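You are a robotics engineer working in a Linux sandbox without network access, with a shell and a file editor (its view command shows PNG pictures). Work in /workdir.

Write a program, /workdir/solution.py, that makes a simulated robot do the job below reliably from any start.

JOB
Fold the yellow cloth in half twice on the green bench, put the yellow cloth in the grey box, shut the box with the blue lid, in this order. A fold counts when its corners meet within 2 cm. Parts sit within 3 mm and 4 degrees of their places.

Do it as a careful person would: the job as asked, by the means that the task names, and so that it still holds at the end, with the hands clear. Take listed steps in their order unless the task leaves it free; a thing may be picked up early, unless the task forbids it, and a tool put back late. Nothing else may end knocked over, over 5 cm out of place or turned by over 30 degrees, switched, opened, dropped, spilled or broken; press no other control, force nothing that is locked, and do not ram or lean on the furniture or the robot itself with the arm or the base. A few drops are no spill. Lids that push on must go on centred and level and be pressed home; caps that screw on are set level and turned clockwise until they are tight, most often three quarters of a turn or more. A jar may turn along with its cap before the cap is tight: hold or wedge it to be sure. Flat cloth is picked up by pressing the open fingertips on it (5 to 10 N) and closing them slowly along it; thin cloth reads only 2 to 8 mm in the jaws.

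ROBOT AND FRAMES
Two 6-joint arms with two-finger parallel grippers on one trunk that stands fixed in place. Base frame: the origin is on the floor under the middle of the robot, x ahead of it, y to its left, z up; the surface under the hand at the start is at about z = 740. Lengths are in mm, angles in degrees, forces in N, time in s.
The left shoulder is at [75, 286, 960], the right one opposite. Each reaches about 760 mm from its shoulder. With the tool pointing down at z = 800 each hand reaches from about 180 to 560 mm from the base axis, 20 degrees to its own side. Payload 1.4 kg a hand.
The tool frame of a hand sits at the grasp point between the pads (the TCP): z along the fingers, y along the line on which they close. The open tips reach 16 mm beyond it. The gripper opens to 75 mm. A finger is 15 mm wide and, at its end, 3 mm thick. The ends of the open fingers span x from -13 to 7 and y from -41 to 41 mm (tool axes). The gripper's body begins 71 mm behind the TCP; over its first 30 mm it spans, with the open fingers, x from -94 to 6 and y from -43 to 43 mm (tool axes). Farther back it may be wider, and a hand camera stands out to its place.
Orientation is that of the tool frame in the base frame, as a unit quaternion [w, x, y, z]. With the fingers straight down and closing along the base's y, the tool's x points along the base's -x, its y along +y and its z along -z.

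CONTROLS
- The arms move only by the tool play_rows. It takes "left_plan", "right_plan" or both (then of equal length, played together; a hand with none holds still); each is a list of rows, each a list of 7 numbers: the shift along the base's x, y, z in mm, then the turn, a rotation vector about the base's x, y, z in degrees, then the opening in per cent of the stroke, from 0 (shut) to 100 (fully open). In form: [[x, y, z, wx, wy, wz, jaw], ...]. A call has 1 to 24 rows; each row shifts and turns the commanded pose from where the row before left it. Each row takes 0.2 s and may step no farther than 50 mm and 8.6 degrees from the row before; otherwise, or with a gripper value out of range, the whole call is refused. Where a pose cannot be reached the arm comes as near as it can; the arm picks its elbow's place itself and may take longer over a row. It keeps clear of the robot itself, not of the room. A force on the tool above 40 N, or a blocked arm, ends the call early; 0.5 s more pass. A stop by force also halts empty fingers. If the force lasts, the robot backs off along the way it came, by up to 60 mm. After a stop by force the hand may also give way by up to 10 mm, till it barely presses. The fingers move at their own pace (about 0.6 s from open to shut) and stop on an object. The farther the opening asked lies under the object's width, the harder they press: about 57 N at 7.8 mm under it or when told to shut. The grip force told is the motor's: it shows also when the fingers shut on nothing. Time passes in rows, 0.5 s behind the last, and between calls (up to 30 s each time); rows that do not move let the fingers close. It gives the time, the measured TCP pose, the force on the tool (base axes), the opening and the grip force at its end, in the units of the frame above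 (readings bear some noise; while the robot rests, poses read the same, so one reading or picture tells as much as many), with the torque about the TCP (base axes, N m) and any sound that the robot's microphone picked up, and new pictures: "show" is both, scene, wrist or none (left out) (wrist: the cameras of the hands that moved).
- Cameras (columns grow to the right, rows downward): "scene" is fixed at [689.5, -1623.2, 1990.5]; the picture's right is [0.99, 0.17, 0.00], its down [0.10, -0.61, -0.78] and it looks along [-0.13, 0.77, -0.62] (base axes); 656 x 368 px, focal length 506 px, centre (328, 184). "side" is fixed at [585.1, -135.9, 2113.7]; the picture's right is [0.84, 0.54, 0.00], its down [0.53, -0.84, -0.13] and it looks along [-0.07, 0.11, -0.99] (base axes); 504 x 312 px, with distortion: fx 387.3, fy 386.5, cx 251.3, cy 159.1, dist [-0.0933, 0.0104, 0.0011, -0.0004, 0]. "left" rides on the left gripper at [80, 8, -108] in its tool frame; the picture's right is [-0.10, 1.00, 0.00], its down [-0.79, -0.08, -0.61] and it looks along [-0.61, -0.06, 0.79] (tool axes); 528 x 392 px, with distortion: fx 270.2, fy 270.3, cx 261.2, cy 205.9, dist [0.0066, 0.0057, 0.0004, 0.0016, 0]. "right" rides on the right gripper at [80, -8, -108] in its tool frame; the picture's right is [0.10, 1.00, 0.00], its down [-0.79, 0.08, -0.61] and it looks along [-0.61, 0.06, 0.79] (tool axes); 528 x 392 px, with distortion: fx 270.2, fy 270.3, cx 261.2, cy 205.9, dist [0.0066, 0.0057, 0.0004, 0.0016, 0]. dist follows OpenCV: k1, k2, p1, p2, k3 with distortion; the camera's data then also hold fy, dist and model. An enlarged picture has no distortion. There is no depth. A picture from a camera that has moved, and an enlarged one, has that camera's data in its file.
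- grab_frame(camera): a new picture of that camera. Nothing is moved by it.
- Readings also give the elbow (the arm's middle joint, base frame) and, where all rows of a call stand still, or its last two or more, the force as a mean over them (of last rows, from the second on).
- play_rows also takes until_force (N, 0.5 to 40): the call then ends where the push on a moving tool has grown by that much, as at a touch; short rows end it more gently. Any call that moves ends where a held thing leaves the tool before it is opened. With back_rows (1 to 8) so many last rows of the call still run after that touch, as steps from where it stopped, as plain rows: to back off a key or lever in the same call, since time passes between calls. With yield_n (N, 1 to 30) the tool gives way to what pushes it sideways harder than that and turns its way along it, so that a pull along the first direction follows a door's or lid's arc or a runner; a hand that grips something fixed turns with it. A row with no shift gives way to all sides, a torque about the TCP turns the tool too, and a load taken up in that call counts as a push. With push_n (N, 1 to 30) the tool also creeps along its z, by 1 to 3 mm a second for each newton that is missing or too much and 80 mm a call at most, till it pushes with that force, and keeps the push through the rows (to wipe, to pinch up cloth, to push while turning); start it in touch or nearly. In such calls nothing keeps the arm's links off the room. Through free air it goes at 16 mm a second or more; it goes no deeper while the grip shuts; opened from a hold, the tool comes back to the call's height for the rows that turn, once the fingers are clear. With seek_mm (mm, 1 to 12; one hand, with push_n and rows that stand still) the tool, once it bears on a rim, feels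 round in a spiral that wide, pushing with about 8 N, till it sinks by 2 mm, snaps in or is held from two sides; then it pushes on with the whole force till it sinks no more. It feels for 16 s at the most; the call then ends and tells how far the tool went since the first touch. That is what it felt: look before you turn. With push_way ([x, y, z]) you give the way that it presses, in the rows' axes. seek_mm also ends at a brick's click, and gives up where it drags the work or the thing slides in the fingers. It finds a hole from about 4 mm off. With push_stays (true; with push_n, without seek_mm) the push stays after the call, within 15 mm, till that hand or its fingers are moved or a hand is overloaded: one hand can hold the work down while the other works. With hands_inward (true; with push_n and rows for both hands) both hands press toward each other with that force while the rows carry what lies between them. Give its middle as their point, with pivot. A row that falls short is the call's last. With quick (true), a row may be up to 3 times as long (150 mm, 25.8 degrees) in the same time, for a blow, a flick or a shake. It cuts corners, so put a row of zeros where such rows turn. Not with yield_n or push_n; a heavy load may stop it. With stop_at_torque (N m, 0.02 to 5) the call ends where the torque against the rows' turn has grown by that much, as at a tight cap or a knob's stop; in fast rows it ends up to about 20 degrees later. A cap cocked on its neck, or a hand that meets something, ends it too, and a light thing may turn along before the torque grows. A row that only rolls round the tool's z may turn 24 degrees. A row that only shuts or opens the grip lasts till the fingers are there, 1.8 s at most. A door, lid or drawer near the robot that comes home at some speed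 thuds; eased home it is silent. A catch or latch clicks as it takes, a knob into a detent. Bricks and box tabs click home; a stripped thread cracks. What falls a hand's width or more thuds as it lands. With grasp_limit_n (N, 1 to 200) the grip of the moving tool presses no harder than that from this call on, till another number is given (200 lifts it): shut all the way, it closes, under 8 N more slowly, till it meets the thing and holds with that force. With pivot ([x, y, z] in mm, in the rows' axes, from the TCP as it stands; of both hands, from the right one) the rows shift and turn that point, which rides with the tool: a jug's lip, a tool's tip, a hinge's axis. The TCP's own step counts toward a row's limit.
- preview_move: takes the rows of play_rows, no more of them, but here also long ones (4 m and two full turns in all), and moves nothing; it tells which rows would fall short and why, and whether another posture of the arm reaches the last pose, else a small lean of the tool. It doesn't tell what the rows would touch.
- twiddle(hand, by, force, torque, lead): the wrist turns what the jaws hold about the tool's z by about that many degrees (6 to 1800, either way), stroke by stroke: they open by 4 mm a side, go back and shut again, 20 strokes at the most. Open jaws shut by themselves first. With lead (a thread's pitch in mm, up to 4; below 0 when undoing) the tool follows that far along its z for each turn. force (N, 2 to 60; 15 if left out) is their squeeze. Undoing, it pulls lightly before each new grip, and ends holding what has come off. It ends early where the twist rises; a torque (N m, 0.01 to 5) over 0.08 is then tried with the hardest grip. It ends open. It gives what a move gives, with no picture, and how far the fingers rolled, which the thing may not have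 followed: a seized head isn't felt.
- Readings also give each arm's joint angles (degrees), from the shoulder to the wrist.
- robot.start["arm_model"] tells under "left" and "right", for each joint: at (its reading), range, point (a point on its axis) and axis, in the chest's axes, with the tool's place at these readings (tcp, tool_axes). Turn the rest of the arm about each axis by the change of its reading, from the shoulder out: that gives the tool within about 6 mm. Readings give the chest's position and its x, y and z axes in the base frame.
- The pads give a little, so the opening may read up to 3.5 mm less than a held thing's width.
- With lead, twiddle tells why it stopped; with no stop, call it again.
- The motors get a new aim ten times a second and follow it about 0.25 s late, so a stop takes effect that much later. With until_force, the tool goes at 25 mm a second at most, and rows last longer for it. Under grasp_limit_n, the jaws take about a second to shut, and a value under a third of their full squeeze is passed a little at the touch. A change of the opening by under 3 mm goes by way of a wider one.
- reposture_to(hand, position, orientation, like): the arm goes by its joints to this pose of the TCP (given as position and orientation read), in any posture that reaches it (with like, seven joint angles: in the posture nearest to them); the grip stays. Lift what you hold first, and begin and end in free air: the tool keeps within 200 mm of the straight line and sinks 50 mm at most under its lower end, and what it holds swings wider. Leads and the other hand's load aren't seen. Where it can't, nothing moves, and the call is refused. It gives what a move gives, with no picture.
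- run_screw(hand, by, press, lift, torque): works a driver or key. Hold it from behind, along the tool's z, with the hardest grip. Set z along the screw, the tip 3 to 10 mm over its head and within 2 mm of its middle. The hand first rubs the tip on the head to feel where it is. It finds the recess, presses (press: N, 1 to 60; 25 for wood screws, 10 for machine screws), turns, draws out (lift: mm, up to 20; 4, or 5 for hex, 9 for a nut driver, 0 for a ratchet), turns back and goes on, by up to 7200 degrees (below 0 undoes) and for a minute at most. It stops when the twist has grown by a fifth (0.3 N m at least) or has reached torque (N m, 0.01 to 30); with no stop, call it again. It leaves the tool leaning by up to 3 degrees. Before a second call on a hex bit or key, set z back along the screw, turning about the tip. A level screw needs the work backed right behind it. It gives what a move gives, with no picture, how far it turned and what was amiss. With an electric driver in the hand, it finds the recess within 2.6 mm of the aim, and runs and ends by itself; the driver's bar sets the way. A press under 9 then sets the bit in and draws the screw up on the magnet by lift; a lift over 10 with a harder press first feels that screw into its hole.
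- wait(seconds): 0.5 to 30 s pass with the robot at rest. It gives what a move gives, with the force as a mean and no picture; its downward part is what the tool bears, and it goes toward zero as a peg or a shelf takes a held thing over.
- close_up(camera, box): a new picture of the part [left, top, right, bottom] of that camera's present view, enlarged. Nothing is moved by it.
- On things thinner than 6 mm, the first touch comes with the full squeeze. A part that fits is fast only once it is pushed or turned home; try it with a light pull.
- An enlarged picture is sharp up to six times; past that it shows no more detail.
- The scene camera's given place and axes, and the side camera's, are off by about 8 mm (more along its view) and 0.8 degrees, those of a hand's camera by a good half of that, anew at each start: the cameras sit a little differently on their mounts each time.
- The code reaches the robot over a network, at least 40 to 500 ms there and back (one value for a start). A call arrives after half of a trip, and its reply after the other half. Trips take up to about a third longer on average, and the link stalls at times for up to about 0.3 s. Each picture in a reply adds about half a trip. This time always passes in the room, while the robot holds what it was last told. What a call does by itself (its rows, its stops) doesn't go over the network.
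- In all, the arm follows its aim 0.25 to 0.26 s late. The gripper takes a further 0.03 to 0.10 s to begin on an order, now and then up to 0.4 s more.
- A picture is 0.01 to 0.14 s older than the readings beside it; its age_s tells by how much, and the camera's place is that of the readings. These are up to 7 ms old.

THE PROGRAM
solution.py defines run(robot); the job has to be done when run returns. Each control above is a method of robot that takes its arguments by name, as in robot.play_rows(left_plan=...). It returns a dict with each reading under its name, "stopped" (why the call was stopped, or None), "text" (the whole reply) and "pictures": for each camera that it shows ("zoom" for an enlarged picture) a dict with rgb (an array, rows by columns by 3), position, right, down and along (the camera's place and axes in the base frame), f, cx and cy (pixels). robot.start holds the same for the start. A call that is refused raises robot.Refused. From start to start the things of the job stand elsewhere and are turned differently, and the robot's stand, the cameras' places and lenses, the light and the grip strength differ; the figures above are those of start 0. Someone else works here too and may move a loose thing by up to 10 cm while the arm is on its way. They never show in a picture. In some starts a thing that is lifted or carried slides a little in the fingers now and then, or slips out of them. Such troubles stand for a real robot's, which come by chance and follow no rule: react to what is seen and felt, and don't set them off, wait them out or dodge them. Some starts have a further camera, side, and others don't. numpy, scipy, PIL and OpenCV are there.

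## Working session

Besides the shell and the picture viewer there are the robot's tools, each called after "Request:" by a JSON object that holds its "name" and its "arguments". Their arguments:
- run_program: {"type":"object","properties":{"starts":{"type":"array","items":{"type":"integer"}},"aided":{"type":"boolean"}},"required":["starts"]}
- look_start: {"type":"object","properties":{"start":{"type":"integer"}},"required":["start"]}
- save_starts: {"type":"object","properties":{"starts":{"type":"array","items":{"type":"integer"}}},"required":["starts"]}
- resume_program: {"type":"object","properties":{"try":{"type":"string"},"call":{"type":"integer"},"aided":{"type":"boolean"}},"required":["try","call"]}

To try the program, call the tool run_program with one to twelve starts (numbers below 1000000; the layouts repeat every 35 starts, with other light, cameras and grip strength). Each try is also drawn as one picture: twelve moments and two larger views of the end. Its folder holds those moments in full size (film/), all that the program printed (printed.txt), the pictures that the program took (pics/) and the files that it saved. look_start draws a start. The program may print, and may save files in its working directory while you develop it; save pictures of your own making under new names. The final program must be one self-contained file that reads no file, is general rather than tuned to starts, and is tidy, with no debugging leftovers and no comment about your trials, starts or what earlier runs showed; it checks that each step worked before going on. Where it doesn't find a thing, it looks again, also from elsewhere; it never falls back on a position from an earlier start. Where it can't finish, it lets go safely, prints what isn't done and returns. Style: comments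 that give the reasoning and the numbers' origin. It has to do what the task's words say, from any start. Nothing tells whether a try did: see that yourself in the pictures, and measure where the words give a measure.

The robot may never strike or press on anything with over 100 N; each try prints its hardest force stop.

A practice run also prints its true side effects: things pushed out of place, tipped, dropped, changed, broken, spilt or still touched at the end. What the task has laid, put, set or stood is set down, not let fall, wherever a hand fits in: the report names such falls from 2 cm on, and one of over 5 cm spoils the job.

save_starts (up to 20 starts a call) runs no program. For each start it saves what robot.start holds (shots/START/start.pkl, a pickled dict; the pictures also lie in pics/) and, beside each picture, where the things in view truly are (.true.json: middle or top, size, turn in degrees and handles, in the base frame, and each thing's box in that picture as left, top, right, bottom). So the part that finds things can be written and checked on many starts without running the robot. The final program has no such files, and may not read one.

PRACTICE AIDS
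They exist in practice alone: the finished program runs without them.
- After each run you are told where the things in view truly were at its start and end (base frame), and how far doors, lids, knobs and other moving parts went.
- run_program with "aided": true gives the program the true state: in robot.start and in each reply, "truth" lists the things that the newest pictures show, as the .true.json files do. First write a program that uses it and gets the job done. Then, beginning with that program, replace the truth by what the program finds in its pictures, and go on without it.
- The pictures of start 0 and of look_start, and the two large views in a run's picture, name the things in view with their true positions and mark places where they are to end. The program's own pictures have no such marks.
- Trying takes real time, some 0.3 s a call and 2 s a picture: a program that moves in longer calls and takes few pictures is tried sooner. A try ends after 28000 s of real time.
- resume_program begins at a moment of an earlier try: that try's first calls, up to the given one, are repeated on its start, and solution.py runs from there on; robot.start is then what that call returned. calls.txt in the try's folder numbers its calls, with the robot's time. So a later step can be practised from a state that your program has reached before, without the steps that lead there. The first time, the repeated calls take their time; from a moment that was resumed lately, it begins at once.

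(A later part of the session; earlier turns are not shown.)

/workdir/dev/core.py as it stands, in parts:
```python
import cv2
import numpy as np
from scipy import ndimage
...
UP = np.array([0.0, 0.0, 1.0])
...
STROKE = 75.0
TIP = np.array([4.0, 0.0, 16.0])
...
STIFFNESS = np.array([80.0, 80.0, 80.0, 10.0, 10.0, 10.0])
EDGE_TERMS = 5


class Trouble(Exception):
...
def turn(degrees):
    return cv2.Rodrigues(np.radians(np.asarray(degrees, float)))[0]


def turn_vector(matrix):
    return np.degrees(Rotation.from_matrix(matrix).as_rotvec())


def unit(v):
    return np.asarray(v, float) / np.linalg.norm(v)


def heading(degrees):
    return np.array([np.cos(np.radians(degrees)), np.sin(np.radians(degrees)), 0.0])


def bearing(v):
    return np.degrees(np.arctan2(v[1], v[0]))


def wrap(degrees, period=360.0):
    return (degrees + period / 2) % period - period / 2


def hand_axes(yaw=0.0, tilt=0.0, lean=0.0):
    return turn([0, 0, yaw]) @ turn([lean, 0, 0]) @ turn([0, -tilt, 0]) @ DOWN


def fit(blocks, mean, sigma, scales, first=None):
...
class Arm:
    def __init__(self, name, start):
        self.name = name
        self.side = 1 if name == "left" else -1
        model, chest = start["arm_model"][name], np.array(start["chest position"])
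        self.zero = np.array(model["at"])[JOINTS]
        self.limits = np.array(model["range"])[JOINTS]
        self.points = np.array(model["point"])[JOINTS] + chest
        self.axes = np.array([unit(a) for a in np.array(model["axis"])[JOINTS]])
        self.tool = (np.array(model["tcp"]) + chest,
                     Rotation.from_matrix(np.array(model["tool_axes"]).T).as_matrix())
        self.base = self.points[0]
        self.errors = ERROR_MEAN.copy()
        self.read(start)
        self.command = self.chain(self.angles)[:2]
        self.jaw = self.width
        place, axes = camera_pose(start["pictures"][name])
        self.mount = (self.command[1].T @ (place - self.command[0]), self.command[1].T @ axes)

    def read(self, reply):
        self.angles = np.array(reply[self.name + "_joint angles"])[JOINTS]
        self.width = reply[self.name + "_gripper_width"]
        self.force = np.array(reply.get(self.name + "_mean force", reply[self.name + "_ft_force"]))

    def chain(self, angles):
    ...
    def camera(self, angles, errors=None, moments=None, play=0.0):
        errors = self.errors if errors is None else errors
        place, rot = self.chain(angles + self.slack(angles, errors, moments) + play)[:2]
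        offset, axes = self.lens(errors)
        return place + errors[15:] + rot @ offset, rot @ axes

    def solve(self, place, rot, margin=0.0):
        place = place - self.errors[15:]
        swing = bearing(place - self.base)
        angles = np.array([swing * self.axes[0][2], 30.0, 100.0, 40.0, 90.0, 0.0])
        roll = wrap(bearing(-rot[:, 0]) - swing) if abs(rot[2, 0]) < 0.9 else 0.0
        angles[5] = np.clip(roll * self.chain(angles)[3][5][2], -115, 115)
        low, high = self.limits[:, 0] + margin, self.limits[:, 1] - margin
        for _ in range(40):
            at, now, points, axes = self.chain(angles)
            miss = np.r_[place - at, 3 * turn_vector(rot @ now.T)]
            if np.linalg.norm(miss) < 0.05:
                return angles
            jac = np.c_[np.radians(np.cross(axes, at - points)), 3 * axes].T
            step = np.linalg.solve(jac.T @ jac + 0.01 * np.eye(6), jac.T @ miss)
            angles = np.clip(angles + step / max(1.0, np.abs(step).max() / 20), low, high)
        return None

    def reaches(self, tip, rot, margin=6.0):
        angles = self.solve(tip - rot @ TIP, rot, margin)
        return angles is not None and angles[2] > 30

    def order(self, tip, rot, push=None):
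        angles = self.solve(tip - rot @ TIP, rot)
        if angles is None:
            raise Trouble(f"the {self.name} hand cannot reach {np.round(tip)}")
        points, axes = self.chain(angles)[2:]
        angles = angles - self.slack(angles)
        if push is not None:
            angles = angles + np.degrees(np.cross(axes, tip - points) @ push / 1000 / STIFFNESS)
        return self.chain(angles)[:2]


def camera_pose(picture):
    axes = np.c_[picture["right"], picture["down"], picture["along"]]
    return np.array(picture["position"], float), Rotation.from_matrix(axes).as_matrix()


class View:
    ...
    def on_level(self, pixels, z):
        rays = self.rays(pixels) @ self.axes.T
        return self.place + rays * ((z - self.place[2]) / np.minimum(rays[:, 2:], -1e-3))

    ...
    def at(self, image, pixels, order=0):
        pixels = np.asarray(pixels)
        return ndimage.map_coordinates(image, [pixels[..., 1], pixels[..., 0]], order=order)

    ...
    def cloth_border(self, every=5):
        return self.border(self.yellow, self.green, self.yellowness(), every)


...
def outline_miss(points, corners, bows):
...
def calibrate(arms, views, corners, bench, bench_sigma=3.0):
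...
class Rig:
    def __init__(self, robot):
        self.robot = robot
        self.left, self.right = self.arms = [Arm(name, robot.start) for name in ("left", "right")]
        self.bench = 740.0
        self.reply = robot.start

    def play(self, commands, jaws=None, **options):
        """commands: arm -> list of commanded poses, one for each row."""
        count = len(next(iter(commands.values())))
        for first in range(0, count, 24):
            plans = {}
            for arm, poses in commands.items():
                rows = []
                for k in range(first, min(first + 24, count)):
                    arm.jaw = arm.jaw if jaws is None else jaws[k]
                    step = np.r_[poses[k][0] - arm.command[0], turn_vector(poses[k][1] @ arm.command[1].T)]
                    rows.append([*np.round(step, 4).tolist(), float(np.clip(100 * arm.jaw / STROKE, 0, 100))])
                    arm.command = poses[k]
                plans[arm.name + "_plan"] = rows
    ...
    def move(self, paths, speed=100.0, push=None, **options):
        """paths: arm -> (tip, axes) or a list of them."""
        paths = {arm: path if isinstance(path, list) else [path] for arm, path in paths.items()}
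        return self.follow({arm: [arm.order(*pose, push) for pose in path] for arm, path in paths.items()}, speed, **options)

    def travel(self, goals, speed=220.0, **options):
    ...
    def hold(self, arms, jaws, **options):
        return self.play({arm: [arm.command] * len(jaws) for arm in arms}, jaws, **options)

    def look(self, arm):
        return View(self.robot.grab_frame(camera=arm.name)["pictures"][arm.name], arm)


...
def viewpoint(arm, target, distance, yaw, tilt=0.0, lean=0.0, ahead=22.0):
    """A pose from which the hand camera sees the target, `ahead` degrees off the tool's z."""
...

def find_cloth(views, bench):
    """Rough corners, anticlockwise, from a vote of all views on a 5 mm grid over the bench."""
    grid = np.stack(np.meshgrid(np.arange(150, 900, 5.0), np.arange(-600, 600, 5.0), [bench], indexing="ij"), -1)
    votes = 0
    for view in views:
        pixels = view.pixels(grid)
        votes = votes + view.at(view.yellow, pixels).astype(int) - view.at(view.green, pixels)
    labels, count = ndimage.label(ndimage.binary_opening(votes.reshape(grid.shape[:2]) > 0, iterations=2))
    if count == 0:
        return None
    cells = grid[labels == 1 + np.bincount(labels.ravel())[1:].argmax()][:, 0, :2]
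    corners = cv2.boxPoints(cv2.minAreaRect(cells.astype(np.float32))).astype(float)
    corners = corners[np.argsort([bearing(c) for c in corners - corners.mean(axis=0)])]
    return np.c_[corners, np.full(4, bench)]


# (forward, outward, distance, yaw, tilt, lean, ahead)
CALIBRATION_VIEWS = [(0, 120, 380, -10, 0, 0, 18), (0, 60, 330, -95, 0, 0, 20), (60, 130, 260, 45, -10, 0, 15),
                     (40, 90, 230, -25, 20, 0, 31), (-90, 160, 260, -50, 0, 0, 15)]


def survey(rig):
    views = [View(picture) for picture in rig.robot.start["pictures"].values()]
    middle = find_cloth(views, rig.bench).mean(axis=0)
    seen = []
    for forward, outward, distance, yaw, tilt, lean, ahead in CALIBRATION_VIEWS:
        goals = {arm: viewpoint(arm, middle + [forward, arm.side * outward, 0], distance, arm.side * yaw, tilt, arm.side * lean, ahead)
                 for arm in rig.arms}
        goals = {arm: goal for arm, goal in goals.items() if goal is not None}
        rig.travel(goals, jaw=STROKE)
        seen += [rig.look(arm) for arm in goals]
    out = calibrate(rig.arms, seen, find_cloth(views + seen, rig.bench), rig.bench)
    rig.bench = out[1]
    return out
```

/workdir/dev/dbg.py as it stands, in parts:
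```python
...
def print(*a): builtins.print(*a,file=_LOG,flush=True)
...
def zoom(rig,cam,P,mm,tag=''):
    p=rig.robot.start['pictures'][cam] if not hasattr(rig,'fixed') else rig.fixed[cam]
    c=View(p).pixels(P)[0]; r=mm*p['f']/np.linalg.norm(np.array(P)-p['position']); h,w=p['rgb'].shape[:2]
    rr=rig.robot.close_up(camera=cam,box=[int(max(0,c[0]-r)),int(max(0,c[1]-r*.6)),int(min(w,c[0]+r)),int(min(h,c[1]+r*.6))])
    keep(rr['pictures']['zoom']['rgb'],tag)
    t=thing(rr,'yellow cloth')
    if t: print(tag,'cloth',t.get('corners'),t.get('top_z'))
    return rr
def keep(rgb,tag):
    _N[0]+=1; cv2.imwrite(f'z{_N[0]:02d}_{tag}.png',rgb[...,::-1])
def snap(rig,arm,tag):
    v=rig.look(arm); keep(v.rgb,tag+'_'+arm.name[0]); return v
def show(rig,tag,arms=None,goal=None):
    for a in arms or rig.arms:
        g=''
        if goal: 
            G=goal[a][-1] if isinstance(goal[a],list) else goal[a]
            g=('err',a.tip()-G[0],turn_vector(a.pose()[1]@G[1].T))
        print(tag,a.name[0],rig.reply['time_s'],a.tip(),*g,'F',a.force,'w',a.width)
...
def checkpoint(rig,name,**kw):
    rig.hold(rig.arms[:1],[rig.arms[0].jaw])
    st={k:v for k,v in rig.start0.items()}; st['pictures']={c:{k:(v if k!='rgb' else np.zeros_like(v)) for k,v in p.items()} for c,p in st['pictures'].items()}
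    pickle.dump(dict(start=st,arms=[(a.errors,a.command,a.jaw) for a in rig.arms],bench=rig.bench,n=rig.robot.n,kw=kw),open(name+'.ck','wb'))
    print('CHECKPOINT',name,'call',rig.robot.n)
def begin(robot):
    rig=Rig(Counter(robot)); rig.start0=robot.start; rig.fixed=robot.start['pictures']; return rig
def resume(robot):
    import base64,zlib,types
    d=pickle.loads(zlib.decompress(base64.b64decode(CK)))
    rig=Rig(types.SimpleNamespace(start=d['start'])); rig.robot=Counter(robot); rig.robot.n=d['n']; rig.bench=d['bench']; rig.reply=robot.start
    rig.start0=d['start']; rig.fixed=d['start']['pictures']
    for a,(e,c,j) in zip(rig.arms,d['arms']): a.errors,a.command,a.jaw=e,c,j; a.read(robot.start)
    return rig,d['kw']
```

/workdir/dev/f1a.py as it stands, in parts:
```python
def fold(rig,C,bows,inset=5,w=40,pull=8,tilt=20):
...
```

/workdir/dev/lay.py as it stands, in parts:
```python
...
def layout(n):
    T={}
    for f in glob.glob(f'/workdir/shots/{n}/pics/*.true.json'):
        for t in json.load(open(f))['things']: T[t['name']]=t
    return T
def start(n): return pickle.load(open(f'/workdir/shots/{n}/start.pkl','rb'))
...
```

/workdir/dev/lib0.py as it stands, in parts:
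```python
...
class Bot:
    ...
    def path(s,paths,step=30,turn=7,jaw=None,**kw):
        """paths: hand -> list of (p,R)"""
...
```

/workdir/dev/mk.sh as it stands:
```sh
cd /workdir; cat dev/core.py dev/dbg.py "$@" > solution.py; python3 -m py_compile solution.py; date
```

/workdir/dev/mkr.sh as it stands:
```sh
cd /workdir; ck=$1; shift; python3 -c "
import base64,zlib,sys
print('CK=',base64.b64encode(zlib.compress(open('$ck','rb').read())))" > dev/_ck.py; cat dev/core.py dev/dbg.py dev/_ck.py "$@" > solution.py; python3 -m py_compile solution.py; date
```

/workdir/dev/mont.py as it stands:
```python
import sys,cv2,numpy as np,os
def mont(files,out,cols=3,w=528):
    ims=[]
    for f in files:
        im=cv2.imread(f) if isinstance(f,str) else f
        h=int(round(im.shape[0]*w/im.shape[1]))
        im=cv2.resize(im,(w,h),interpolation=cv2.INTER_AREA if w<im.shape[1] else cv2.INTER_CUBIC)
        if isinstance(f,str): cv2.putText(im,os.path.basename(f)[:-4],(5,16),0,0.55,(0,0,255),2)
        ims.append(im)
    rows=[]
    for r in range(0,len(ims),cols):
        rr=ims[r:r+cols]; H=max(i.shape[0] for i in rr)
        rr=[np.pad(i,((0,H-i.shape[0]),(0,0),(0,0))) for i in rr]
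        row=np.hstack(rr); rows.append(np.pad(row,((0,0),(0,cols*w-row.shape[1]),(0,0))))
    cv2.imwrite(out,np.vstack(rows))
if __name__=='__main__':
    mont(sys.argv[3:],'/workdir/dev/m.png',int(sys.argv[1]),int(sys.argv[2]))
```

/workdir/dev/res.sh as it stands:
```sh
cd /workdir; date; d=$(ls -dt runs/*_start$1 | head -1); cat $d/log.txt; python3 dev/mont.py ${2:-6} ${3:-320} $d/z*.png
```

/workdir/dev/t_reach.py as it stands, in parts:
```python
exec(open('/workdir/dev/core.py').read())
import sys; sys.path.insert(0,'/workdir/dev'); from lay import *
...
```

```bash
cd /workdir; python3 - <<'EOF'
s=open('dev/core.py').read()
old=s[s.index("    def solve(self, place, rot, margin=0.0):"):s.index("    def order(self")]
new='''    def solve(self, place, rot, margin=0.0):
        wrist = place - self.errors[15:] + rot @ self.wrist - self.base
        swing = math.atan2(wrist[1], wrist[0])
        cos, sin = math.cos(swing), math.sin(swing)
        x, _, z = (np.array([[cos, sin, 0], [-sin, cos, 0], [0, 0, 1]]) @ rot).T
        pitch = math.atan2(z[0], z[2]) % (2 * math.pi)
        level = np.array([math.cos(pitch), 0, -math.sin(pitch)])
        roll = math.atan2(x @ [-z[1] * math.sin(pitch), math.hypot(z[0], z[2]), -z[1] * math.cos(pitch)], x @ level)
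        upper, fore, link = self.lengths
        out = math.hypot(wrist[0], wrist[1]) - self.shoulder[0] - link * math.sin(pitch)
        high = wrist[2] - self.shoulder[2] - link * math.cos(pitch)
        bend = (out ** 2 + high ** 2 - upper ** 2 - fore ** 2) / (2 * upper * fore)
        if abs(bend) > math.cos(math.radians(3 * margin)):
            return None
        bend = math.acos(bend)
        lift = math.atan2(out, high) - math.atan2(fore * math.sin(bend), upper + fore * math.cos(bend))
        elbow = bend + self.crook
        angles = np.degrees([-self.side * swing, lift, elbow, pitch - lift - elbow,
                             math.pi / 2 + self.side * math.asin(z[1]), -self.side * roll])
        inside = (angles > self.limits[:, 0] + margin).all() and (angles < self.limits[:, 1] - margin).all()
        return angles if inside else None

    def reaches(self, tip, rot, margin=6.0):
        return self.solve(tip - rot @ TIP, rot, margin) is not None

    def ease(self, tip, rot, margin=6.0):
        """The reachable axes nearest to the wanted ones, and how far they differ."""
        swing = bearing(tip - self.base)
        back = -np.sign(wrap(bearing(-rot[:, 0]) - swing))
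        for cost, tilt, twist in EASINGS:
            eased = turn(heading(swing - 90) * tilt) @ turn(UP * back * twist) @ rot
            if self.reaches(tip, eased, margin):
                return eased, cost
        return rot, np.inf

'''
s=s.replace(old,new)
s=s.replace("import cv2\n","import math\n\nimport cv2\n",1)
s=s.replace("EDGE_TERMS = 5\n","EDGE_TERMS = 5\nEASINGS = sorted((math.hypot(tilt, twist), tilt, twist) for tilt in range(0, 55, 5) for twist in range(0, 40, 6))\n",1)
s=s.replace('''        self.base = self.points[0]
''','''        self.base = self.points[0]
        place, rot, points, _ = self.chain(np.array([0, 0, 90, 90, 90, 0]))
        self.shoulder = points[1] - self.base
        self.wrist = rot.T @ (np.array([points[5][0], place[1], points[4][2]]) - place)
        forearm = points[3] - points[2]
        self.lengths = points[2][2] - points[1][2], np.linalg.norm(forearm), points[3][2] - points[4][2]
        self.crook = math.atan2(forearm[2], forearm[0])
''')
open('dev/core.py','w').write(s)
EOF
cat > dev/t_k.py <<'EOF'
exec(open('/workdir/dev/core.py').read())
import sys,time; sys.path.insert(0,'/workdir/dev'); from lay import *
np.set_printoptions(precision=3,suppress=True,linewidth=200)
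rng=np.random.default_rng(0)
for n in (1,7,20):
  s=start(n); L=Arm('left',s); R=Arm('right',s)
  for a in (L,R):
    E=[];Q=[]
    t=time.time()
    for k in range(300):
        q=rng.uniform([-70,-20,35,-70,40,-110],[70,70,150,80,140,110])
        p,r=a.chain(q)[:2]; g=a.solve(p,r)
        if g is None: Q.append(q); continue
        pp,rr=a.chain(g)[:2]; E.append([np.abs(g-q).max(),np.linalg.norm(pp-p),np.linalg.norm(turn_vector(rr@r.T))])
    print(np.max(E,0),np.median(E,0),len(Q),time.time()-t)
EOF
python3 dev/t_k.py
```

```text
[0.071 0.104 0.009] [0.017 0.062 0.007] 6 0.28340697288513184
[0.055 0.055 0.009] [0.008 0.032 0.006] 2 0.24805784225463867
[0.098 0.154 0.017] [0.023 0.087 0.01 ] 3 0.2744405269622803
[179.988   0.172   0.011] [0.019 0.083 0.006] 2 0.36542630195617676
[0.095 0.117 0.013] [0.019 0.074 0.01 ] 5 0.25359511375427246
[0.049 0.122 0.006] [0.01  0.062 0.005] 4 0.3329963684082031
```

```bash
cd /workdir; python3 - <<'EOF'
s=open('dev/core.py').read()
s=s.replace('''    out = calibrate(rig.arms, seen, find_cloth(views + seen, rig.bench), rig.bench)
    rig.bench = out[1]
''','''    out = calibrate(rig.arms, seen, find_cloth(views + seen, rig.bench), rig.bench)
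    rig.bench = out[1]
    for view in seen:
        view.place, view.axes = view.arm.camera(view.angles)
        rig.chart(view)
''')
s=s.replace('''        self.reply = robot.start

''','''        self.reply = robot.start
        self.free = np.zeros(GRID.shape[:2], bool)

    def chart(self, view):
        pixels = view.pixels(GRID + UP * self.bench)
        self.free |= view.at(view.green | view.yellow, pixels).reshape(self.free.shape)

    def room(self):
        """A function: how far points lie inside the free part of the bench (below 0: outside)."""
        free = ndimage.binary_closing(self.free, iterations=2)
        depth = CELL * (ndimage.distance_transform_edt(free) - ndimage.distance_transform_edt(~free))
        return lambda points: ndimage.map_coordinates(depth, ((points - GRID[0, 0])[:, :2] / CELL).T, order=1, mode="nearest")

''',1)
s=s.replace("EDGE_TERMS = 5\n","EDGE_TERMS = 5\nCELL = 4.0\nGRID = np.stack(np.meshgrid(np.arange(140, 900, CELL), np.arange(-640, 640, CELL), 0.0, indexing=\"ij\"), -1)[:, :, 0]\n",1)
old=s[s.index("def find_cloth("):s.index("# (forward, outward")]
new='''def find_cloth(views, bench):
    """Rough corners, anticlockwise, from a vote of all views on a grid over the bench."""
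    votes = 0
    for view in views:
        pixels = view.pixels(GRID + UP * bench)
        votes = votes + view.at(view.yellow, pixels).astype(int) - view.at(view.green, pixels)
    labels, count = ndimage.label(ndimage.binary_opening(votes.reshape(GRID.shape[:2]) > 0, iterations=2))
    if count == 0:
        return None
    cells = GRID[labels == 1 + np.bincount(labels.ravel())[1:].argmax()][:, :2]
    corners = cv2.boxPoints(cv2.minAreaRect(cells.astype(np.float32))).astype(float)
    corners = corners[np.argsort([bearing(c) for c in corners - corners.mean(axis=0)])]
    return np.c_[corners, np.full(4, bench)]


class Sheet:
    """The outline of the cloth as it lies: four corners, anticlockwise, and four wavy edges."""

    def __init__(self, corners, bows):
        self.corners, self.bows = corners, bows
        self.middle = corners.mean(axis=0)
        self.edges = np.roll(corners, -1, axis=0) - corners
        self.lengths = np.linalg.norm(self.edges, axis=1)
        self.normals = np.cross(self.edges, UP) / self.lengths[:, None]

    def facing(self, way):
        return int(np.argmax(self.normals @ way))

    def on_edge(self, k, share=0.5):
        bow = self.bows[k] @ np.sin(np.pi * share * (1 + np.arange(EDGE_TERMS)))
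        return self.corners[k] + share * self.edges[k] + bow * self.normals[k]


def trace_sheet(views, bench, thickness, guess=None):
    corners = find_cloth(views, bench) if guess is None else guess
    if corners is None:
        return None
    points, weights = [], []
    for view in views:
        seen = view.on_level(view.cloth_border(4), bench + thickness)
        sight = seen - view.place
        points.append(seen[:, :2])
        weights.append((sight[:, 2] / np.linalg.norm(sight, axis=1)) ** 2 * 250 / np.linalg.norm(sight, axis=1))
    points, weights = np.vstack(points), np.concatenate(weights)
    near = np.abs(outline_miss(points, corners[:, :2], np.zeros((4, EDGE_TERMS)))[0]) < 45
    points, weights = points[near], weights[near]

    def miss(x):
        return outline_miss(points, x[:8].reshape(4, 2), x[8:].reshape(4, -1))[0] * weights

    x = fit([(miss, np.arange(8 + 4 * EDGE_TERMS))], np.r_[corners[:, :2].ravel(), np.zeros(4 * EDGE_TERMS)],
            np.r_[np.full(8, 10.0), np.tile(4.0 / (1 + np.arange(EDGE_TERMS)), 4)], [20, 10, 6, 4, 3, 3])
    sheet = Sheet(np.c_[x[:8].reshape(4, 2), np.full(4, bench)], x[8:].reshape(4, -1))
    sheet.points = points
    return sheet


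'''
s=s.replace(old,new)
open('dev/core.py','w').write(s)
d=open('dev/dbg.py').read()
d=d.replace("bench=rig.bench,n=rig.robot.n,kw=kw)","bench=rig.bench,free=rig.free,n=rig.robot.n,kw=kw)")
d=d.replace("rig.start0=d['start'];","rig.start0=d['start']; rig.free=d.get('free',rig.free);")
d+='''
def draw(rig,views,sheet,tag,marks=(),size=220):
    c=sheet.middle; g=np.stack(np.meshgrid(np.arange(size,-size,-1.),np.arange(size,-size,-1.),2.0,indexing='ij'),-1)[:,:,0]+c
    for v in views:
        px=v.pixels(g).reshape(2*size,2*size,2).astype(np.float32)
        im=cv2.remap(v.rgb,px[...,0],px[...,1],cv2.INTER_CUBIC)
        P=lambda p:(int(size-(p[1]-c[1])),int(size-(p[0]-c[0])))
        for k in range(4):
            for t in np.linspace(0,1,21): cv2.circle(im,P(sheet.on_edge(k,t)),1,(255,0,0),-1)
        for m in marks: cv2.circle(im,P(m),3,(0,0,255),-1)
        keep(im,tag+'_'+(v.arm.name[0] if v.arm else 'f'))
'''
open('dev/dbg.py','w').write(d)
EOF
cat > dev/fold.py <<'EOF'
def pair(rig, middle, angle, span, tilts):
    across = heading(angle + 90)
    return {arm: (middle + arm.side * span / 2 * across, hand_axes(angle - 90 * arm.side, tilt))
            for arm, tilt in zip(rig.arms, tilts)}


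def eased(poses):
    return {arm: (tip, arm.ease(tip, rot)[0]) for arm, (tip, rot) in poses.items()}


def raised(poses, height):
    return eased({arm: (tip + height * UP, rot) for arm, (tip, rot) in poses.items()})


def laying(middle, way, drop):
    """Stations of the fold line, from hanging free to lying at `middle`."""
    return [middle + back * way + high * UP for back, high in
            ((-drop - 30, drop + 15), (-drop - 5, drop - 8), (-drop / 2, drop / 2), (0, 12))]


def second_tilts(angle):
    return (15, 30) if angle < 0 else (30, 15)


def choose_strip_site(rig, size, drop):
    room, sites = rig.room(), []
    for angle in (-55, -45, -35, 35, 45, 55):
        ahead, across = heading(angle), heading(angle + 90)
        rim = np.array([a * ahead * size / 4 + b * across * size / 2 for a in (-1, 0, 1) for b in np.linspace(-1, 1, 7)])
        second = wrap(angle + 90, 180)
        for x in range(340, 560, 10):
            for y in range(-140, 150, 10):
                middle = np.array([x, y, rig.bench])
                margin = room(middle + rim).min()
                if margin < -25:
                    continue
                if not all(arm.reaches(tip + 15 * unit((tip - arm.base) * [1, 1, 0]), rot)
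                           for arm, (tip, rot) in pair(rig, middle, second, size / 2, second_tilts(second)).items()):
                    continue
                sites.append((2 * max(0, 20 - margin) + 0.5 * abs(abs(angle) - 45) + 0.1 * math.hypot(x - 400, y), angle, middle))
    best = None
    for cost, angle, middle in sorted(sites, key=lambda site: site[0])[:60]:
        for way in (heading(angle), -heading(angle)):
            line = middle + way * (drop - size / 4 + 4)
            strain = max(arm.ease(*pose)[1] for station in laying(line, way, drop)[::3]
                         for arm, pose in pair(rig, station, angle, size, (15, 15)).items())
            if best is None or cost + strain < best[0]:
                best = cost + strain, line, angle, way, middle
    return best


def pinch(rig, grips, opening, force=7.0):
    arms = list(grips)
    rig.move(raised(grips, 6), 70, jaw=opening)
    for _ in range(3):
        rig.move(grips, 50, push=-force * UP)
        show(rig, 'press', arms, grips)
        jaw = min(arm.jaw for arm in arms)
        if rig.hold(arms, list(np.linspace(jaw, 0, 2 + int(jaw / 6))[1:]) + [0, 0]):
            break
    show(rig, 'shut', arms, grips)
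    rig.move(grips, 80)


def fold_grips(rig, sheet, angle, tilts, inset):
    left = sheet.facing(heading(angle + 90))
    ends = sheet.on_edge(left), sheet.on_edge((left + 2) % 4)
    return (ends[0] + ends[1]) / 2 + UP, bearing(ends[0] - ends[1]) - 90, np.linalg.norm(ends[0] - ends[1]) - 2 * inset


def hang_and_lay(rig, middle, angle, span, tilts, drop, line, final, way, pull, tag):
    path = [(middle + z * UP, angle) for z in (15, 60, 100, drop + 15)]
    stations = laying(line, way, drop)
    path += [(path[-1][0] + t * (stations[0] - path[-1][0]), angle + t * (final - angle)) for t in (0.25, 0.5, 0.75, 1)]
    poses = [eased(pair(rig, at, yaw, span + pull, tilts)) for at, yaw in path + [(s, final) for s in stations[1:]]]
    go = lambda part, speed: rig.move({arm: [pose[arm] for pose in part] for arm in rig.arms}, speed)
    go(poses[:4], 70); show(rig, 'lift')
    for a in rig.arms: snap(rig, a, tag + 'lift')
    go(poses[4:8], 90); show(rig, 'turned', None, poses[7])
    for a in rig.arms: snap(rig, a, tag + 'turned')
    go(poses[8:], 50); show(rig, 'laid', None, poses[-1])
    for a in rig.arms: snap(rig, a, tag + 'laid')
    rig.hold(rig.arms, [5, 10, 16, 16])
    rig.move(eased(pair(rig, stations[-1] + 15 * way + 90 * UP, final, span + pull, tilts)), 70)
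    for a in rig.arms: snap(rig, a, tag + 'up')


def hover_look(rig, sheet, angle, tilts, inset, opening, thickness, tag):
    middle, angle, span = fold_grips(rig, sheet, angle, tilts, inset)
    rig.travel(raised(pair(rig, middle, angle, span + 30, tilts), 100), jaw=opening)
    views = [rig.look(arm) for arm in rig.arms]
    sheet = trace_sheet(views, rig.bench, thickness, sheet.corners)
    out = fold_grips(rig, sheet, angle, tilts, inset)
    print(tag, 'sheet', sheet.corners[:, :2].tolist(), sheet.lengths, out)
    draw(rig, views, sheet, tag + 'hover', [p[0] for p in pair(rig, *out, tilts).values()])
    return sheet, out


def overview(rig, middle, thickness, tag):
    goals = {arm: viewpoint(arm, middle + [0, arm.side * 100, 0], 330, -60 * arm.side) for arm in rig.arms}
    rig.travel(goals, jaw=STROKE)
    views = [rig.look(arm) for arm in rig.arms]
    sheet = trace_sheet(views, rig.bench, thickness)
    print(tag, 'sheet', np.round(sheet.corners[:, :2]).tolist(), sheet.lengths)
    draw(rig, views, sheet, tag)
    return sheet


def fold1(rig, sheet, opening=40, inset=5, tilts=(15, 15)):
    size = sheet.lengths.mean(); drop = size / 2 - opening / 2
    cost, line, final, way, site = choose_strip_site(rig, size, drop)
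    print('site', cost, line, final, way, site)
    sheet, (middle, angle, span) = hover_look(rig, sheet, 0, tilts, inset, opening, 1.5, 'f1')
    pinch(rig, pair(rig, middle, angle, span, tilts), opening)
    hang_and_lay(rig, middle, angle, span, tilts, drop, line, final, way, 8, 'f1')
    return overview(rig, site, 3, 'strip'), final
EOF
cat > dev/e7.py <<'EOF'
def run(robot):
    rig=begin(robot); L,R=rig.arms
    C,bench,bows,miss,play,nap=survey(rig)
    keep(np.repeat(rig.free[::-1,::-1,None],3,2).astype(np.uint8)*255,'free')
    checkpoint(rig,'cal',C=C,bows=bows)
    t=time.process_time()
    strip,final=fold1(rig,Sheet(C,bows)); print('cpu',time.process_time()-t)
    checkpoint(rig,'f1',C=strip.corners,bows=strip.bows,final=final)
EOF
bash dev/mk.sh dev/fold.py dev/e7.py
cat > dev/t_plan.py <<'EOF'
import os; os.chdir('/tmp')
exec(open('/workdir/dev/core.py').read()); exec(open('/workdir/dev/fold.py').read())
import sys,time,types; sys.path.insert(0,'/workdir/dev'); from lay import *
np.set_printoptions(precision=1,suppress=True,linewidth=200)
for n in range(35):
    T=layout(n); rig=Rig(types.SimpleNamespace(start=start(n)))
    f=GRID[...,0]>T['green bench']['top'][0]-359
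    for k in ('grey box','blue lid'):
        l=(GRID-T[k]['centre'])@turn([0,0,T[k]['yaw']]); f&=np.abs(l[...,:2]).max(-1)>105
    rig.free=f; t=time.time()
    b=choose_strip_site(rig,303,131)
    c=np.array(T['yellow cloth']['corners']); c=c[np.argsort([bearing(p) for p in c-c.mean(0)])]
    sh=Sheet(c,np.zeros((4,5))); g=fold_grips(rig,sh,0,(15,15),5)
    ok=[[a.reaches(*p,4) for a,p in pair(rig,*g,(t,t)).items()] for t in (15,25)]
    print(n,T['green bench']['top'][0]-359,b and (round(b[0]),b[2],b[3],b[4]),ok,round(time.time()-t,1))
EOF
python3 dev/t_plan.py
```

```text
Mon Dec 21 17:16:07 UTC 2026
0 190.0 (6, -45, array([ 0.7, -0.7,  0. ]), array([400.,   0., 740.])) [[True, True], [True, True]] 1.3
1 240.0 (20, -45, array([ 0.7, -0.7,  0. ]), array([430., -40., 740.])) [[True, True], [True, True]] 1.3
2 190.0 (6, -45, array([ 0.7, -0.7,  0. ]), array([400.,   0., 740.])) [[True, True], [True, True]] 1.4
3 190.0 (6, -45, array([ 0.7, -0.7,  0. ]), array([400.,   0., 740.])) [[True, True], [True, True]] 1.3
4 190.0 (6, -45, array([ 0.7, -0.7,  0. ]), array([400.,   0., 740.])) [[True, True], [True, True]] 1.2
5 290.0 (44, 45, array([0.7, 0.7, 0. ]), array([460.,  30., 740.])) [[True, True], [True, True]] 1.3
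6 290.0 (44, 45, array([0.7, 0.7, 0. ]), array([460.,  30., 740.])) [[False, True], [False, True]] 1.7
7 290.0 (44, -45, array([ 0.7, -0.7,  0. ]), array([460., -30., 740.])) [[True, True], [True, True]] 1.4
8 290.0 (44, 45, array([0.7, 0.7, 0. ]), array([460.,  30., 740.])) [[True, True], [True, True]] 1.8
9 190.0 (6, -45, array([ 0.7, -0.7,  0. ]), array([400.,   0., 740.])) [[True, True], [True, True]] 1.5
10 190.0 (6, -45, array([ 0.7, -0.7,  0. ]), array([400.,   0., 740.])) [[True, True], [True, True]] 1.6
11 190.0 (6, -45, array([ 0.7, -0.7,  0. ]), array([400.,   0., 740.])) [[True, True], [True, True]] 2.1
12 240.0 (7, -35, array([ 0.8, -0.6,  0. ]), array([410.,  20., 740.])) [[True, True], [True, True]] 1.6
13 240.0 (7, -35, array([ 0.8, -0.6,  0. ]), array([410.,  20., 740.])) [[True, True], [True, True]] 1.6
14 190.0 (6, -45, array([ 0.7, -0.7,  0. ]), array([400.,   0., 740.])) [[True, True], [True, True]] 1.9
15 240.0 (7, 35, array([0.8, 0.6, 0. ]), array([410., -20., 740.])) [[True, True], [True, True]] 1.2
16 190.0 (9, -45, array([ 0.7, -0.7,  0. ]), array([380., -40., 740.])) [[True, True], [True, True]] 0.8
17 340.0 (123, -55, array([ 0.6, -0.8,  0. ]), array([500., -90., 740.])) [[True, True], [True, True]] 0.6
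18 290.0 (51, -55, array([ 0.6, -0.8,  0. ]), array([480., -60., 740.])) [[True, True], [True, True]] 1.0
19 290.0 (44, 45, array([0.7, 0.7, 0. ]), array([460.,  30., 740.])) [[True, True], [True, True]] 1.4
20 190.0 (6, -45, array([ 0.7, -0.7,  0. ]), array([400.,   0., 740.])) [[True, True], [True, True]] 1.0
21 240.0 (7, -35, array([ 0.8, -0.6,  0. ]), array([410.,  20., 740.])) [[True, True], [True, True]] 0.9
22 190.0 (6, -45, array([ 0.7, -0.7,  0. ]), array([400.,   0., 740.])) [[True, True], [True, True]] 0.9
23 190.0 (6, -45, array([ 0.7, -0.7,  0. ]), array([400.,   0., 740.])) [[True, True], [True, True]] 1.1
24 240.0 (7, -35, array([ 0.8, -0.6,  0. ]), array([410.,  20., 740.])) [[True, True], [True, True]] 1.2
25 240.0 (7, -35, array([ 0.8, -0.6,  0. ]), array([410.,  20., 740.])) [[True, True], [True, True]] 1.3
26 290.0 (52, -55, array([ 0.6, -0.8,  0. ]), array([480., -80., 740.])) [[True, True], [True, True]] 1.1
27 340.0 (123, 55, array([0.6, 0.8, 0. ]), array([500.,  90., 740.])) [[True, False], [True, False]] 0.6
28 340.0 (123, 55, array([0.6, 0.8, 0. ]), array([500.,  90., 740.])) [[True, True], [True, True]] 0.6
29 190.0 (6, -45, array([ 0.7, -0.7,  0. ]), array([400.,   0., 740.])) [[True, True], [True, True]] 1.4
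30 240.0 (7, 35, array([0.8, 0.6, 0. ]), array([410., -20., 740.])) [[True, True], [True, True]] 1.0
31 240.0 (7, 35, array([0.8, 0.6, 0. ]), array([410., -20., 740.])) [[True, True], [True, True]] 1.0
32 240.0 (7, -35, array([ 0.8, -0.6,  0. ]), array([410.,  20., 740.])) [[True, True], [True, True]] 1.1
33 240.0 (7, -35, array([ 0.8, -0.6,  0. ]), array([410.,  20., 740.])) [[True, True], [True, True]] 1.1
34 290.0 (44, 45, array([0.7, 0.7, 0. ]), array([460.,  30., 740.])) [[True, True], [True, True]] 1.1
```

Request:
{"name": "run_program", "arguments": {"starts": [1,7], "aided": true}}

```text
start 1: the program ran to its end; ended at 60 s after 40 calls; force stops 0; side effects: none; picture: runs/012_start1/film.png
truly, at the start (base frame, mm): yellow cloth middle [479.0, -72.0, 741.0]; green bench top [599.0, -50.0, 740.0], turned -90.0 degrees; box top [450.0, -370.0, 744.0], turned -90.0 degrees; blue lid middle [436.0, 246.0, 758.0], turned 1.0 degrees; grey box middle [450.0, -370.0, 762.0], turned -90.0 degrees
truly, at the end (base frame, mm): yellow cloth middle [415.0, -37.0, 742.0]; green bench top [599.0, -50.0, 740.0], turned -90.0 degrees; box top [450.0, -370.0, 744.0], turned -90.0 degrees; blue lid middle [436.0, 246.0, 758.0], turned 1.0 degrees; grey box middle [450.0, -370.0, 762.0], turned -90.0 degrees

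start 7: the program ran to its end; ended at 72 s after 40 calls; force stops 0; side effects: none; picture: runs/012_start7/film.png
truly, at the start (base frame, mm): yellow cloth middle [515.0, -38.0, 741.0]; green bench top [649.0, -50.0, 740.0], turned -90.0 degrees; box top [500.0, -370.0, 744.0], turned -90.0 degrees; blue lid middle [479.0, 251.0, 758.0], turned -159.0 degrees; grey box middle [500.0, -370.0, 762.0], turned -90.0 degrees
truly, at the end (base frame, mm): yellow cloth middle [475.0, -48.0, 742.0]; green bench top [649.0, -50.0, 740.0], turned -90.0 degrees; box top [500.0, -370.0, 744.0], turned -90.0 degrees; blue lid middle [479.0, 251.0, 758.0], turned -159.0 degrees; grey box middle [500.0, -370.0, 762.0], turned -90.0 degrees
```

```bash
cd /workdir; bash dev/res.sh 7 5 380; cp dev/m.png dev/m2.png; bash dev/res.sh 1 5 380
```

```text
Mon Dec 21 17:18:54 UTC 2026
CHECKPOINT cal call 16
site 44.19644234859934 [504.4 -99.1 739.6] -55 [ 0.6 -0.8  0. ] [470.  -50.  739.6]
f1 sheet [[366.0544139340679, -193.16195543491963], [667.42833448394, -188.0907068998954], [658.478942542071, 117.7549327286182], [355.3352334127405, 111.76163991876136]] [301.4 306.  303.2 305.1] (array([511.9, -43. , 740.6]), np.float64(1.8375272151941857), np.float64(297.14172853186574))
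press l 38.6 [503.3 107.9 739.8] err [-3.9  2.4 -0.8] [0.4 0.7 0.1] F [-0.6  0.9  8. ] w 40.0
press r 38.6 [ 513.7 -193.1  739.9] err [-3.  -1.6 -0.7] [-0.3  0.6 -0. ] F [-5.3 -0.9  7.2] w 40.1
shut l 42.1 [501.9 108.1 739.7] err [-5.3  2.7 -0.9] [0.5 1.1 0.1] F [-0.7  0.3  6.9] w 2.0
shut r 42.1 [ 519.2 -192.1  739.9] err [ 2.6 -0.6 -0.7] [-0.1 -0.7  0.2] F [-0.4 -0.2  6.1] w 2.1
lift l 47.0 [507.3 108.4 888.2] F [-3.4  1.5 -1.5] w 1.9
lift r 47.0 [ 514.9 -195.8  877.1] F [-6.6  0.2 -2.3] w 1.9
turned l 52.4 [534.2 122.3 885.5] err [-2.3  1.2 -1. ] [0.1 0.7 0.1] F [-7.9  2.2 -2.7] w 2.0
turned r 52.4 [287.9 -52.3 886.1] err [ 1.4  1.7 -0.5] [ 0.5 -0.1  0.7] F [ 1.1  0.4 -0.4] w 1.9
laid l 59.0 [627.7 -12.  754.5] err [-1.7 -0.4  2.9] [-0.2  0.4  0.2] F [ 6.9 -4.7 -1.1] w 2.0
laid r 59.0 [ 381.2 -184.1  753.2] err [1.7 2.6 1.6] [ 0.3 -0.8  0.2] F [-0.1  0.7  0.8] w 1.9
strip sheet [[311.0, -70.0], [384.0, -194.0], [643.0, -31.0], [564.0, 101.0]] [143.8 305.5 154.3 306.3]
cpu 2.7978020620000006
CHECKPOINT f1 call 40
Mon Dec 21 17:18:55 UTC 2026
CHECKPOINT cal call 16
site 19.12310562561766 [452.3 -82.3 739.6] -45 [ 0.7 -0.7  0. ] [410.  -40.  739.6]
f1 sheet [[319.390069750969, -214.07497708262864], [619.7835693773566, -233.3612839262559], [633.966270445174, 72.43558928296027], [332.393044683036, 89.45228203938751]] [301.  306.1 302.1 303.8] (array([476.1, -76.4, 740.6]), np.float64(-2.5671761106951863), np.float64(296.77977448826647))
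press l 32.7 [478.6  74.7 739.5] err [-4.1  2.8 -1.2] [0.6 0.8 0.1] F [ 2.  -1.4  9.9] w 40.1
press r 32.7 [ 466.3 -226.8  740.2] err [-3.1 -2.2 -0.4] [-0.1  0.5 -0.2] F [-3.5 -1.5  6.2] w 39.9
shut l 36.1 [476.1  74.8 739.8] err [-6.6  2.9 -0.8] [0.6 1.4 0.2] F [-0.2  0.4  7.4] w 1.7
shut r 36.1 [ 473.1 -226.3  739.6] err [ 3.7 -1.7 -1. ] [-0.  -0.7  0. ] F [-0.3 -0.4  6.6] w 1.7
lift l 40.4 [480.7  74.8 882.3] F [-3.1  1.1 -0.8] w 1.7
lift r 40.4 [ 468.4 -228.4  881.1] F [-0.1 -0.6 -1.8] w 1.7
turned l 44.9 [445.2 138.1 883.9] err [-0.6 -1.6 -2.2] [0.1 0.6 0.7] F [ 2.5 -0.2  0.3] w 1.7
turned r 44.9 [230.7 -76.3 884.1] err [ 0.4 -0.5 -2. ] [0.3 0.1 0.3] F [ 0.4 -0.4 -0.1] w 1.7
laid l 50.4 [557.   26.2 754.4] err [-3.   0.7  2.8] [ 0.2  0.9 -0. ] F [-6.3  2.6  0.2] w 1.7
laid r 50.4 [ 345.7 -187.9  753.3] err [1.2 2.1 1.6] [ 0.1 -0.9  0.4] F [-0.9  2.2  1.7] w 1.7
strip sheet [[255.0, -89.0], [355.0, -197.0], [578.0, 12.0], [478.0, 125.0]] [147.  305.5 150.2 309.5]
cpu 3.1085104460000004
CHECKPOINT f1 call 40
```

View /workdir/dev/m.png

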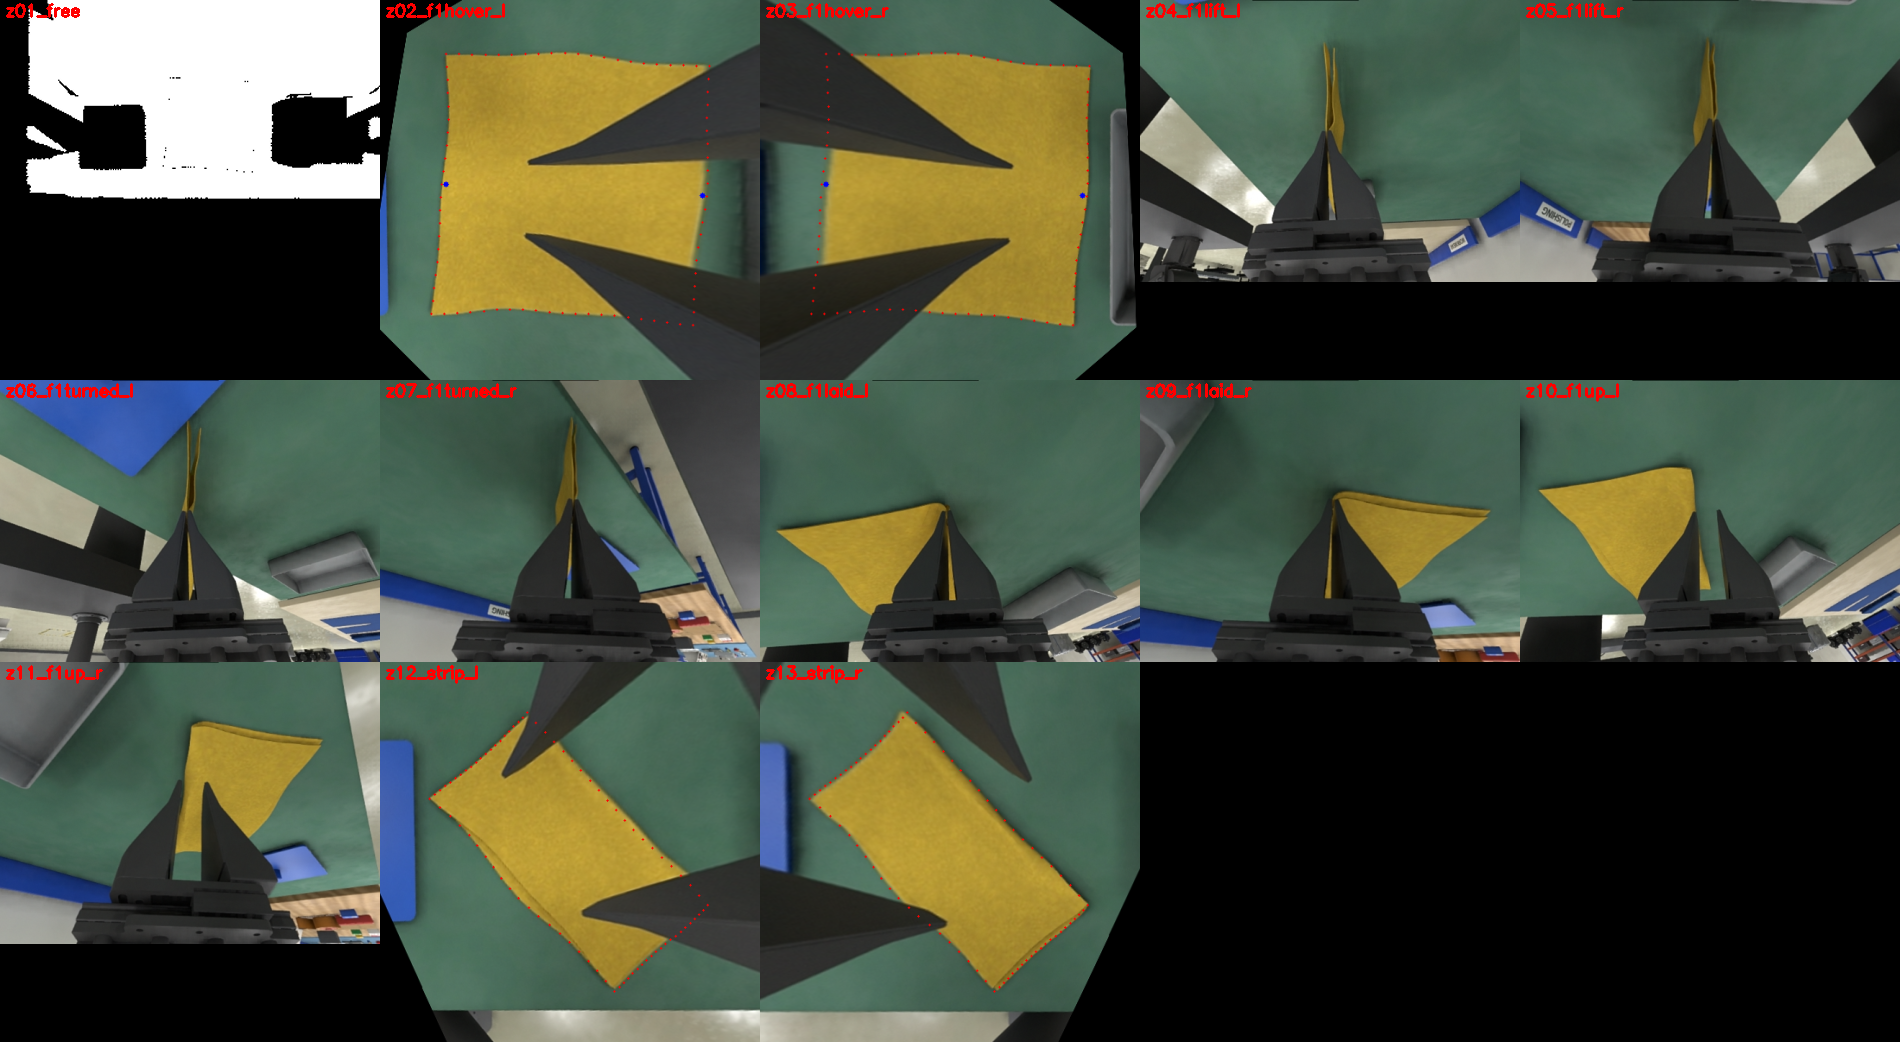

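```bash
cd /workdir; cat >> dev/fold.py <<'EOF'


def choose_packet_site(rig, size):
    room = rig.room()
    rim = np.array([[a, b, 0] for a in (-1, 0, 1) for b in (-1, 0, 1)]) * size / 4
    sites = [np.array([x, y, rig.bench]) for x in range(340, 460, 10) for y in range(-120, 50, 10)]
    return min(sites, key=lambda site: 3 * max(0, 30 - room(site + rim).min()) + math.hypot(site[0] - 390, site[1] + 50))


def fold2(rig, strip, opening=50, inset=6, force=7):
    long = int(np.argmax(strip.lengths)); size = strip.lengths[long]; drop = size / 2 - opening / 2
    angle = wrap(bearing(strip.edges[long]), 180); tilts = second_tilts(angle)
    strip, (middle, angle, span) = hover_look(rig, strip, angle, tilts, inset, opening, 3, 'f2')
    site = choose_packet_site(rig, size); way = heading(0)
    pinch(rig, pair(rig, middle, angle, span, tilts), opening, force)
    for a in rig.arms: snap(rig, a, 'f2shut')
    hang_and_lay(rig, middle, angle, span, tilts, drop, site + way * (drop - size / 4 + 4), 0, way, 4, 'f2')
    return overview(rig, site, 6, 'packet')
EOF
cat > dev/e8.py <<'EOF'
def run(robot):
    rig,kw=resume(robot); L,R=rig.arms
    packet=fold2(rig,Sheet(kw['C'],kw['bows']))
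    checkpoint(rig,'f2',C=packet.corners,bows=packet.bows)
    zoom(rig,'side',packet.middle,130,'end');zoom(rig,'scene',packet.middle,130,'end')
EOF
bash dev/mkr.sh runs/012_start1/f1.ck dev/fold.py dev/e8.py
```

```text
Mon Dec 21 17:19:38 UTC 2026
```

Request:
{"name": "resume_program", "arguments": {"try": "012_start1", "call": 40, "aided": true}}

```text
start 1: the program ran to its end; ended at 101 s after 28 calls; force stops 0; side effects: none; picture: runs/013_start1/film.png
truly, at the start (base frame, mm): yellow cloth middle [479.0, -72.0, 741.0]; green bench top [599.0, -50.0, 740.0], turned -90.0 degrees; box top [450.0, -370.0, 744.0], turned -90.0 degrees; blue lid middle [436.0, 246.0, 758.0], turned 1.0 degrees; grey box middle [450.0, -370.0, 762.0], turned -90.0 degrees
truly, at the end (base frame, mm): yellow cloth middle [390.0, -57.0, 747.0]; green bench top [599.0, -50.0, 740.0], turned -90.0 degrees; box top [450.0, -370.0, 744.0], turned -90.0 degrees; blue lid middle [436.0, 246.0, 758.0], turned 1.0 degrees; grey box middle [450.0, -370.0, 762.0], turned -90.0 degrees
```

```bash
cd /workdir; bash dev/res.sh 1 5 380
```

```text
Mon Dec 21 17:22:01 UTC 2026
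f2 sheet [[257.2442815829414, -88.66465664994641], [349.005283465761, -193.90727226405411], [575.4714694982159, 14.419977447702804], [481.3836150075731, 121.27496255422497]] [139.6 307.7 142.4 307.1] (array([413.9, -34.7, 740.6]), np.float64(41.312736966036454), np.float64(135.94001744363032))
press l 67.9 [366.3  19.7 741.7] err [-2.8  3.4  1.1] [ 1.   0.4 -0.1] F [-2.4  1.2  9.5] w 50.4
press r 67.9 [458.1 -89.4 740.8] err [-0.7 -3.6  0.1] [-0.2 -0.1  0.3] F [-0.6 -0.5  8.5] w 49.7
shut l 77.0 [369.8  21.5 741.6] err [0.8 5.2 1. ] [ 1.2 -0.2  0.2] F [-0.5  1.   7.7] w 5.5
shut r 77.0 [458.3 -89.3 740. ] err [-0.5 -3.5 -0.6] [-0.3  0.  -0. ] F [-1.1 -0.7  6.9] w 1.8
lift l 82.5 [368.   18.2 881.7] F [ 0.1  0.8 -3.5] w 2.3
lift r 82.5 [458.9 -90.2 881.3] F [ 5.9  2.8 -0.7] w 1.8
turned l 85.8 [289.2  19.8 883.8] err [ 2.6 -0.2 -0.6] [0.3 0.3 0.9] F [-0.3 -0.1  0.1] w 2.1
turned r 85.8 [ 288.3 -121.5  884.6] err [ 1.7 -1.5  0.2] [ 0.4 -0.1  0.5] F [3.6 0.6 1.5] w 1.8
laid l 91.4 [446.2  18.9 755.4] err [-0.2 -1.   3.8] [ 0.2 -0.2  0.6] F [-3.1  1.2  1. ] w 2.1
laid r 91.4 [ 445.4 -121.3  755.1] err [-1.  -1.3  3.5] [-0.5 -0.4  0.4] F [-2.5 -0.7  0.6] w 1.8
packet sheet [[313.0, -141.0], [459.0, -125.0], [462.0, 27.0], [312.0, 8.0]] [146.8 152.2 151.8 148.7]
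CHECKPOINT f2 call 66
end cloth [[314.0, -141.0, 751.0], [453.0, -126.0, 743.0], [452.0, 20.0, 764.0], [309.0, 9.0, 743.0]] 771.0
end cloth [[314.0, -141.0, 751.0], [453.0, -126.0, 743.0], [452.0, 20.0, 764.0], [309.0, 9.0, 743.0]] 771.0
```

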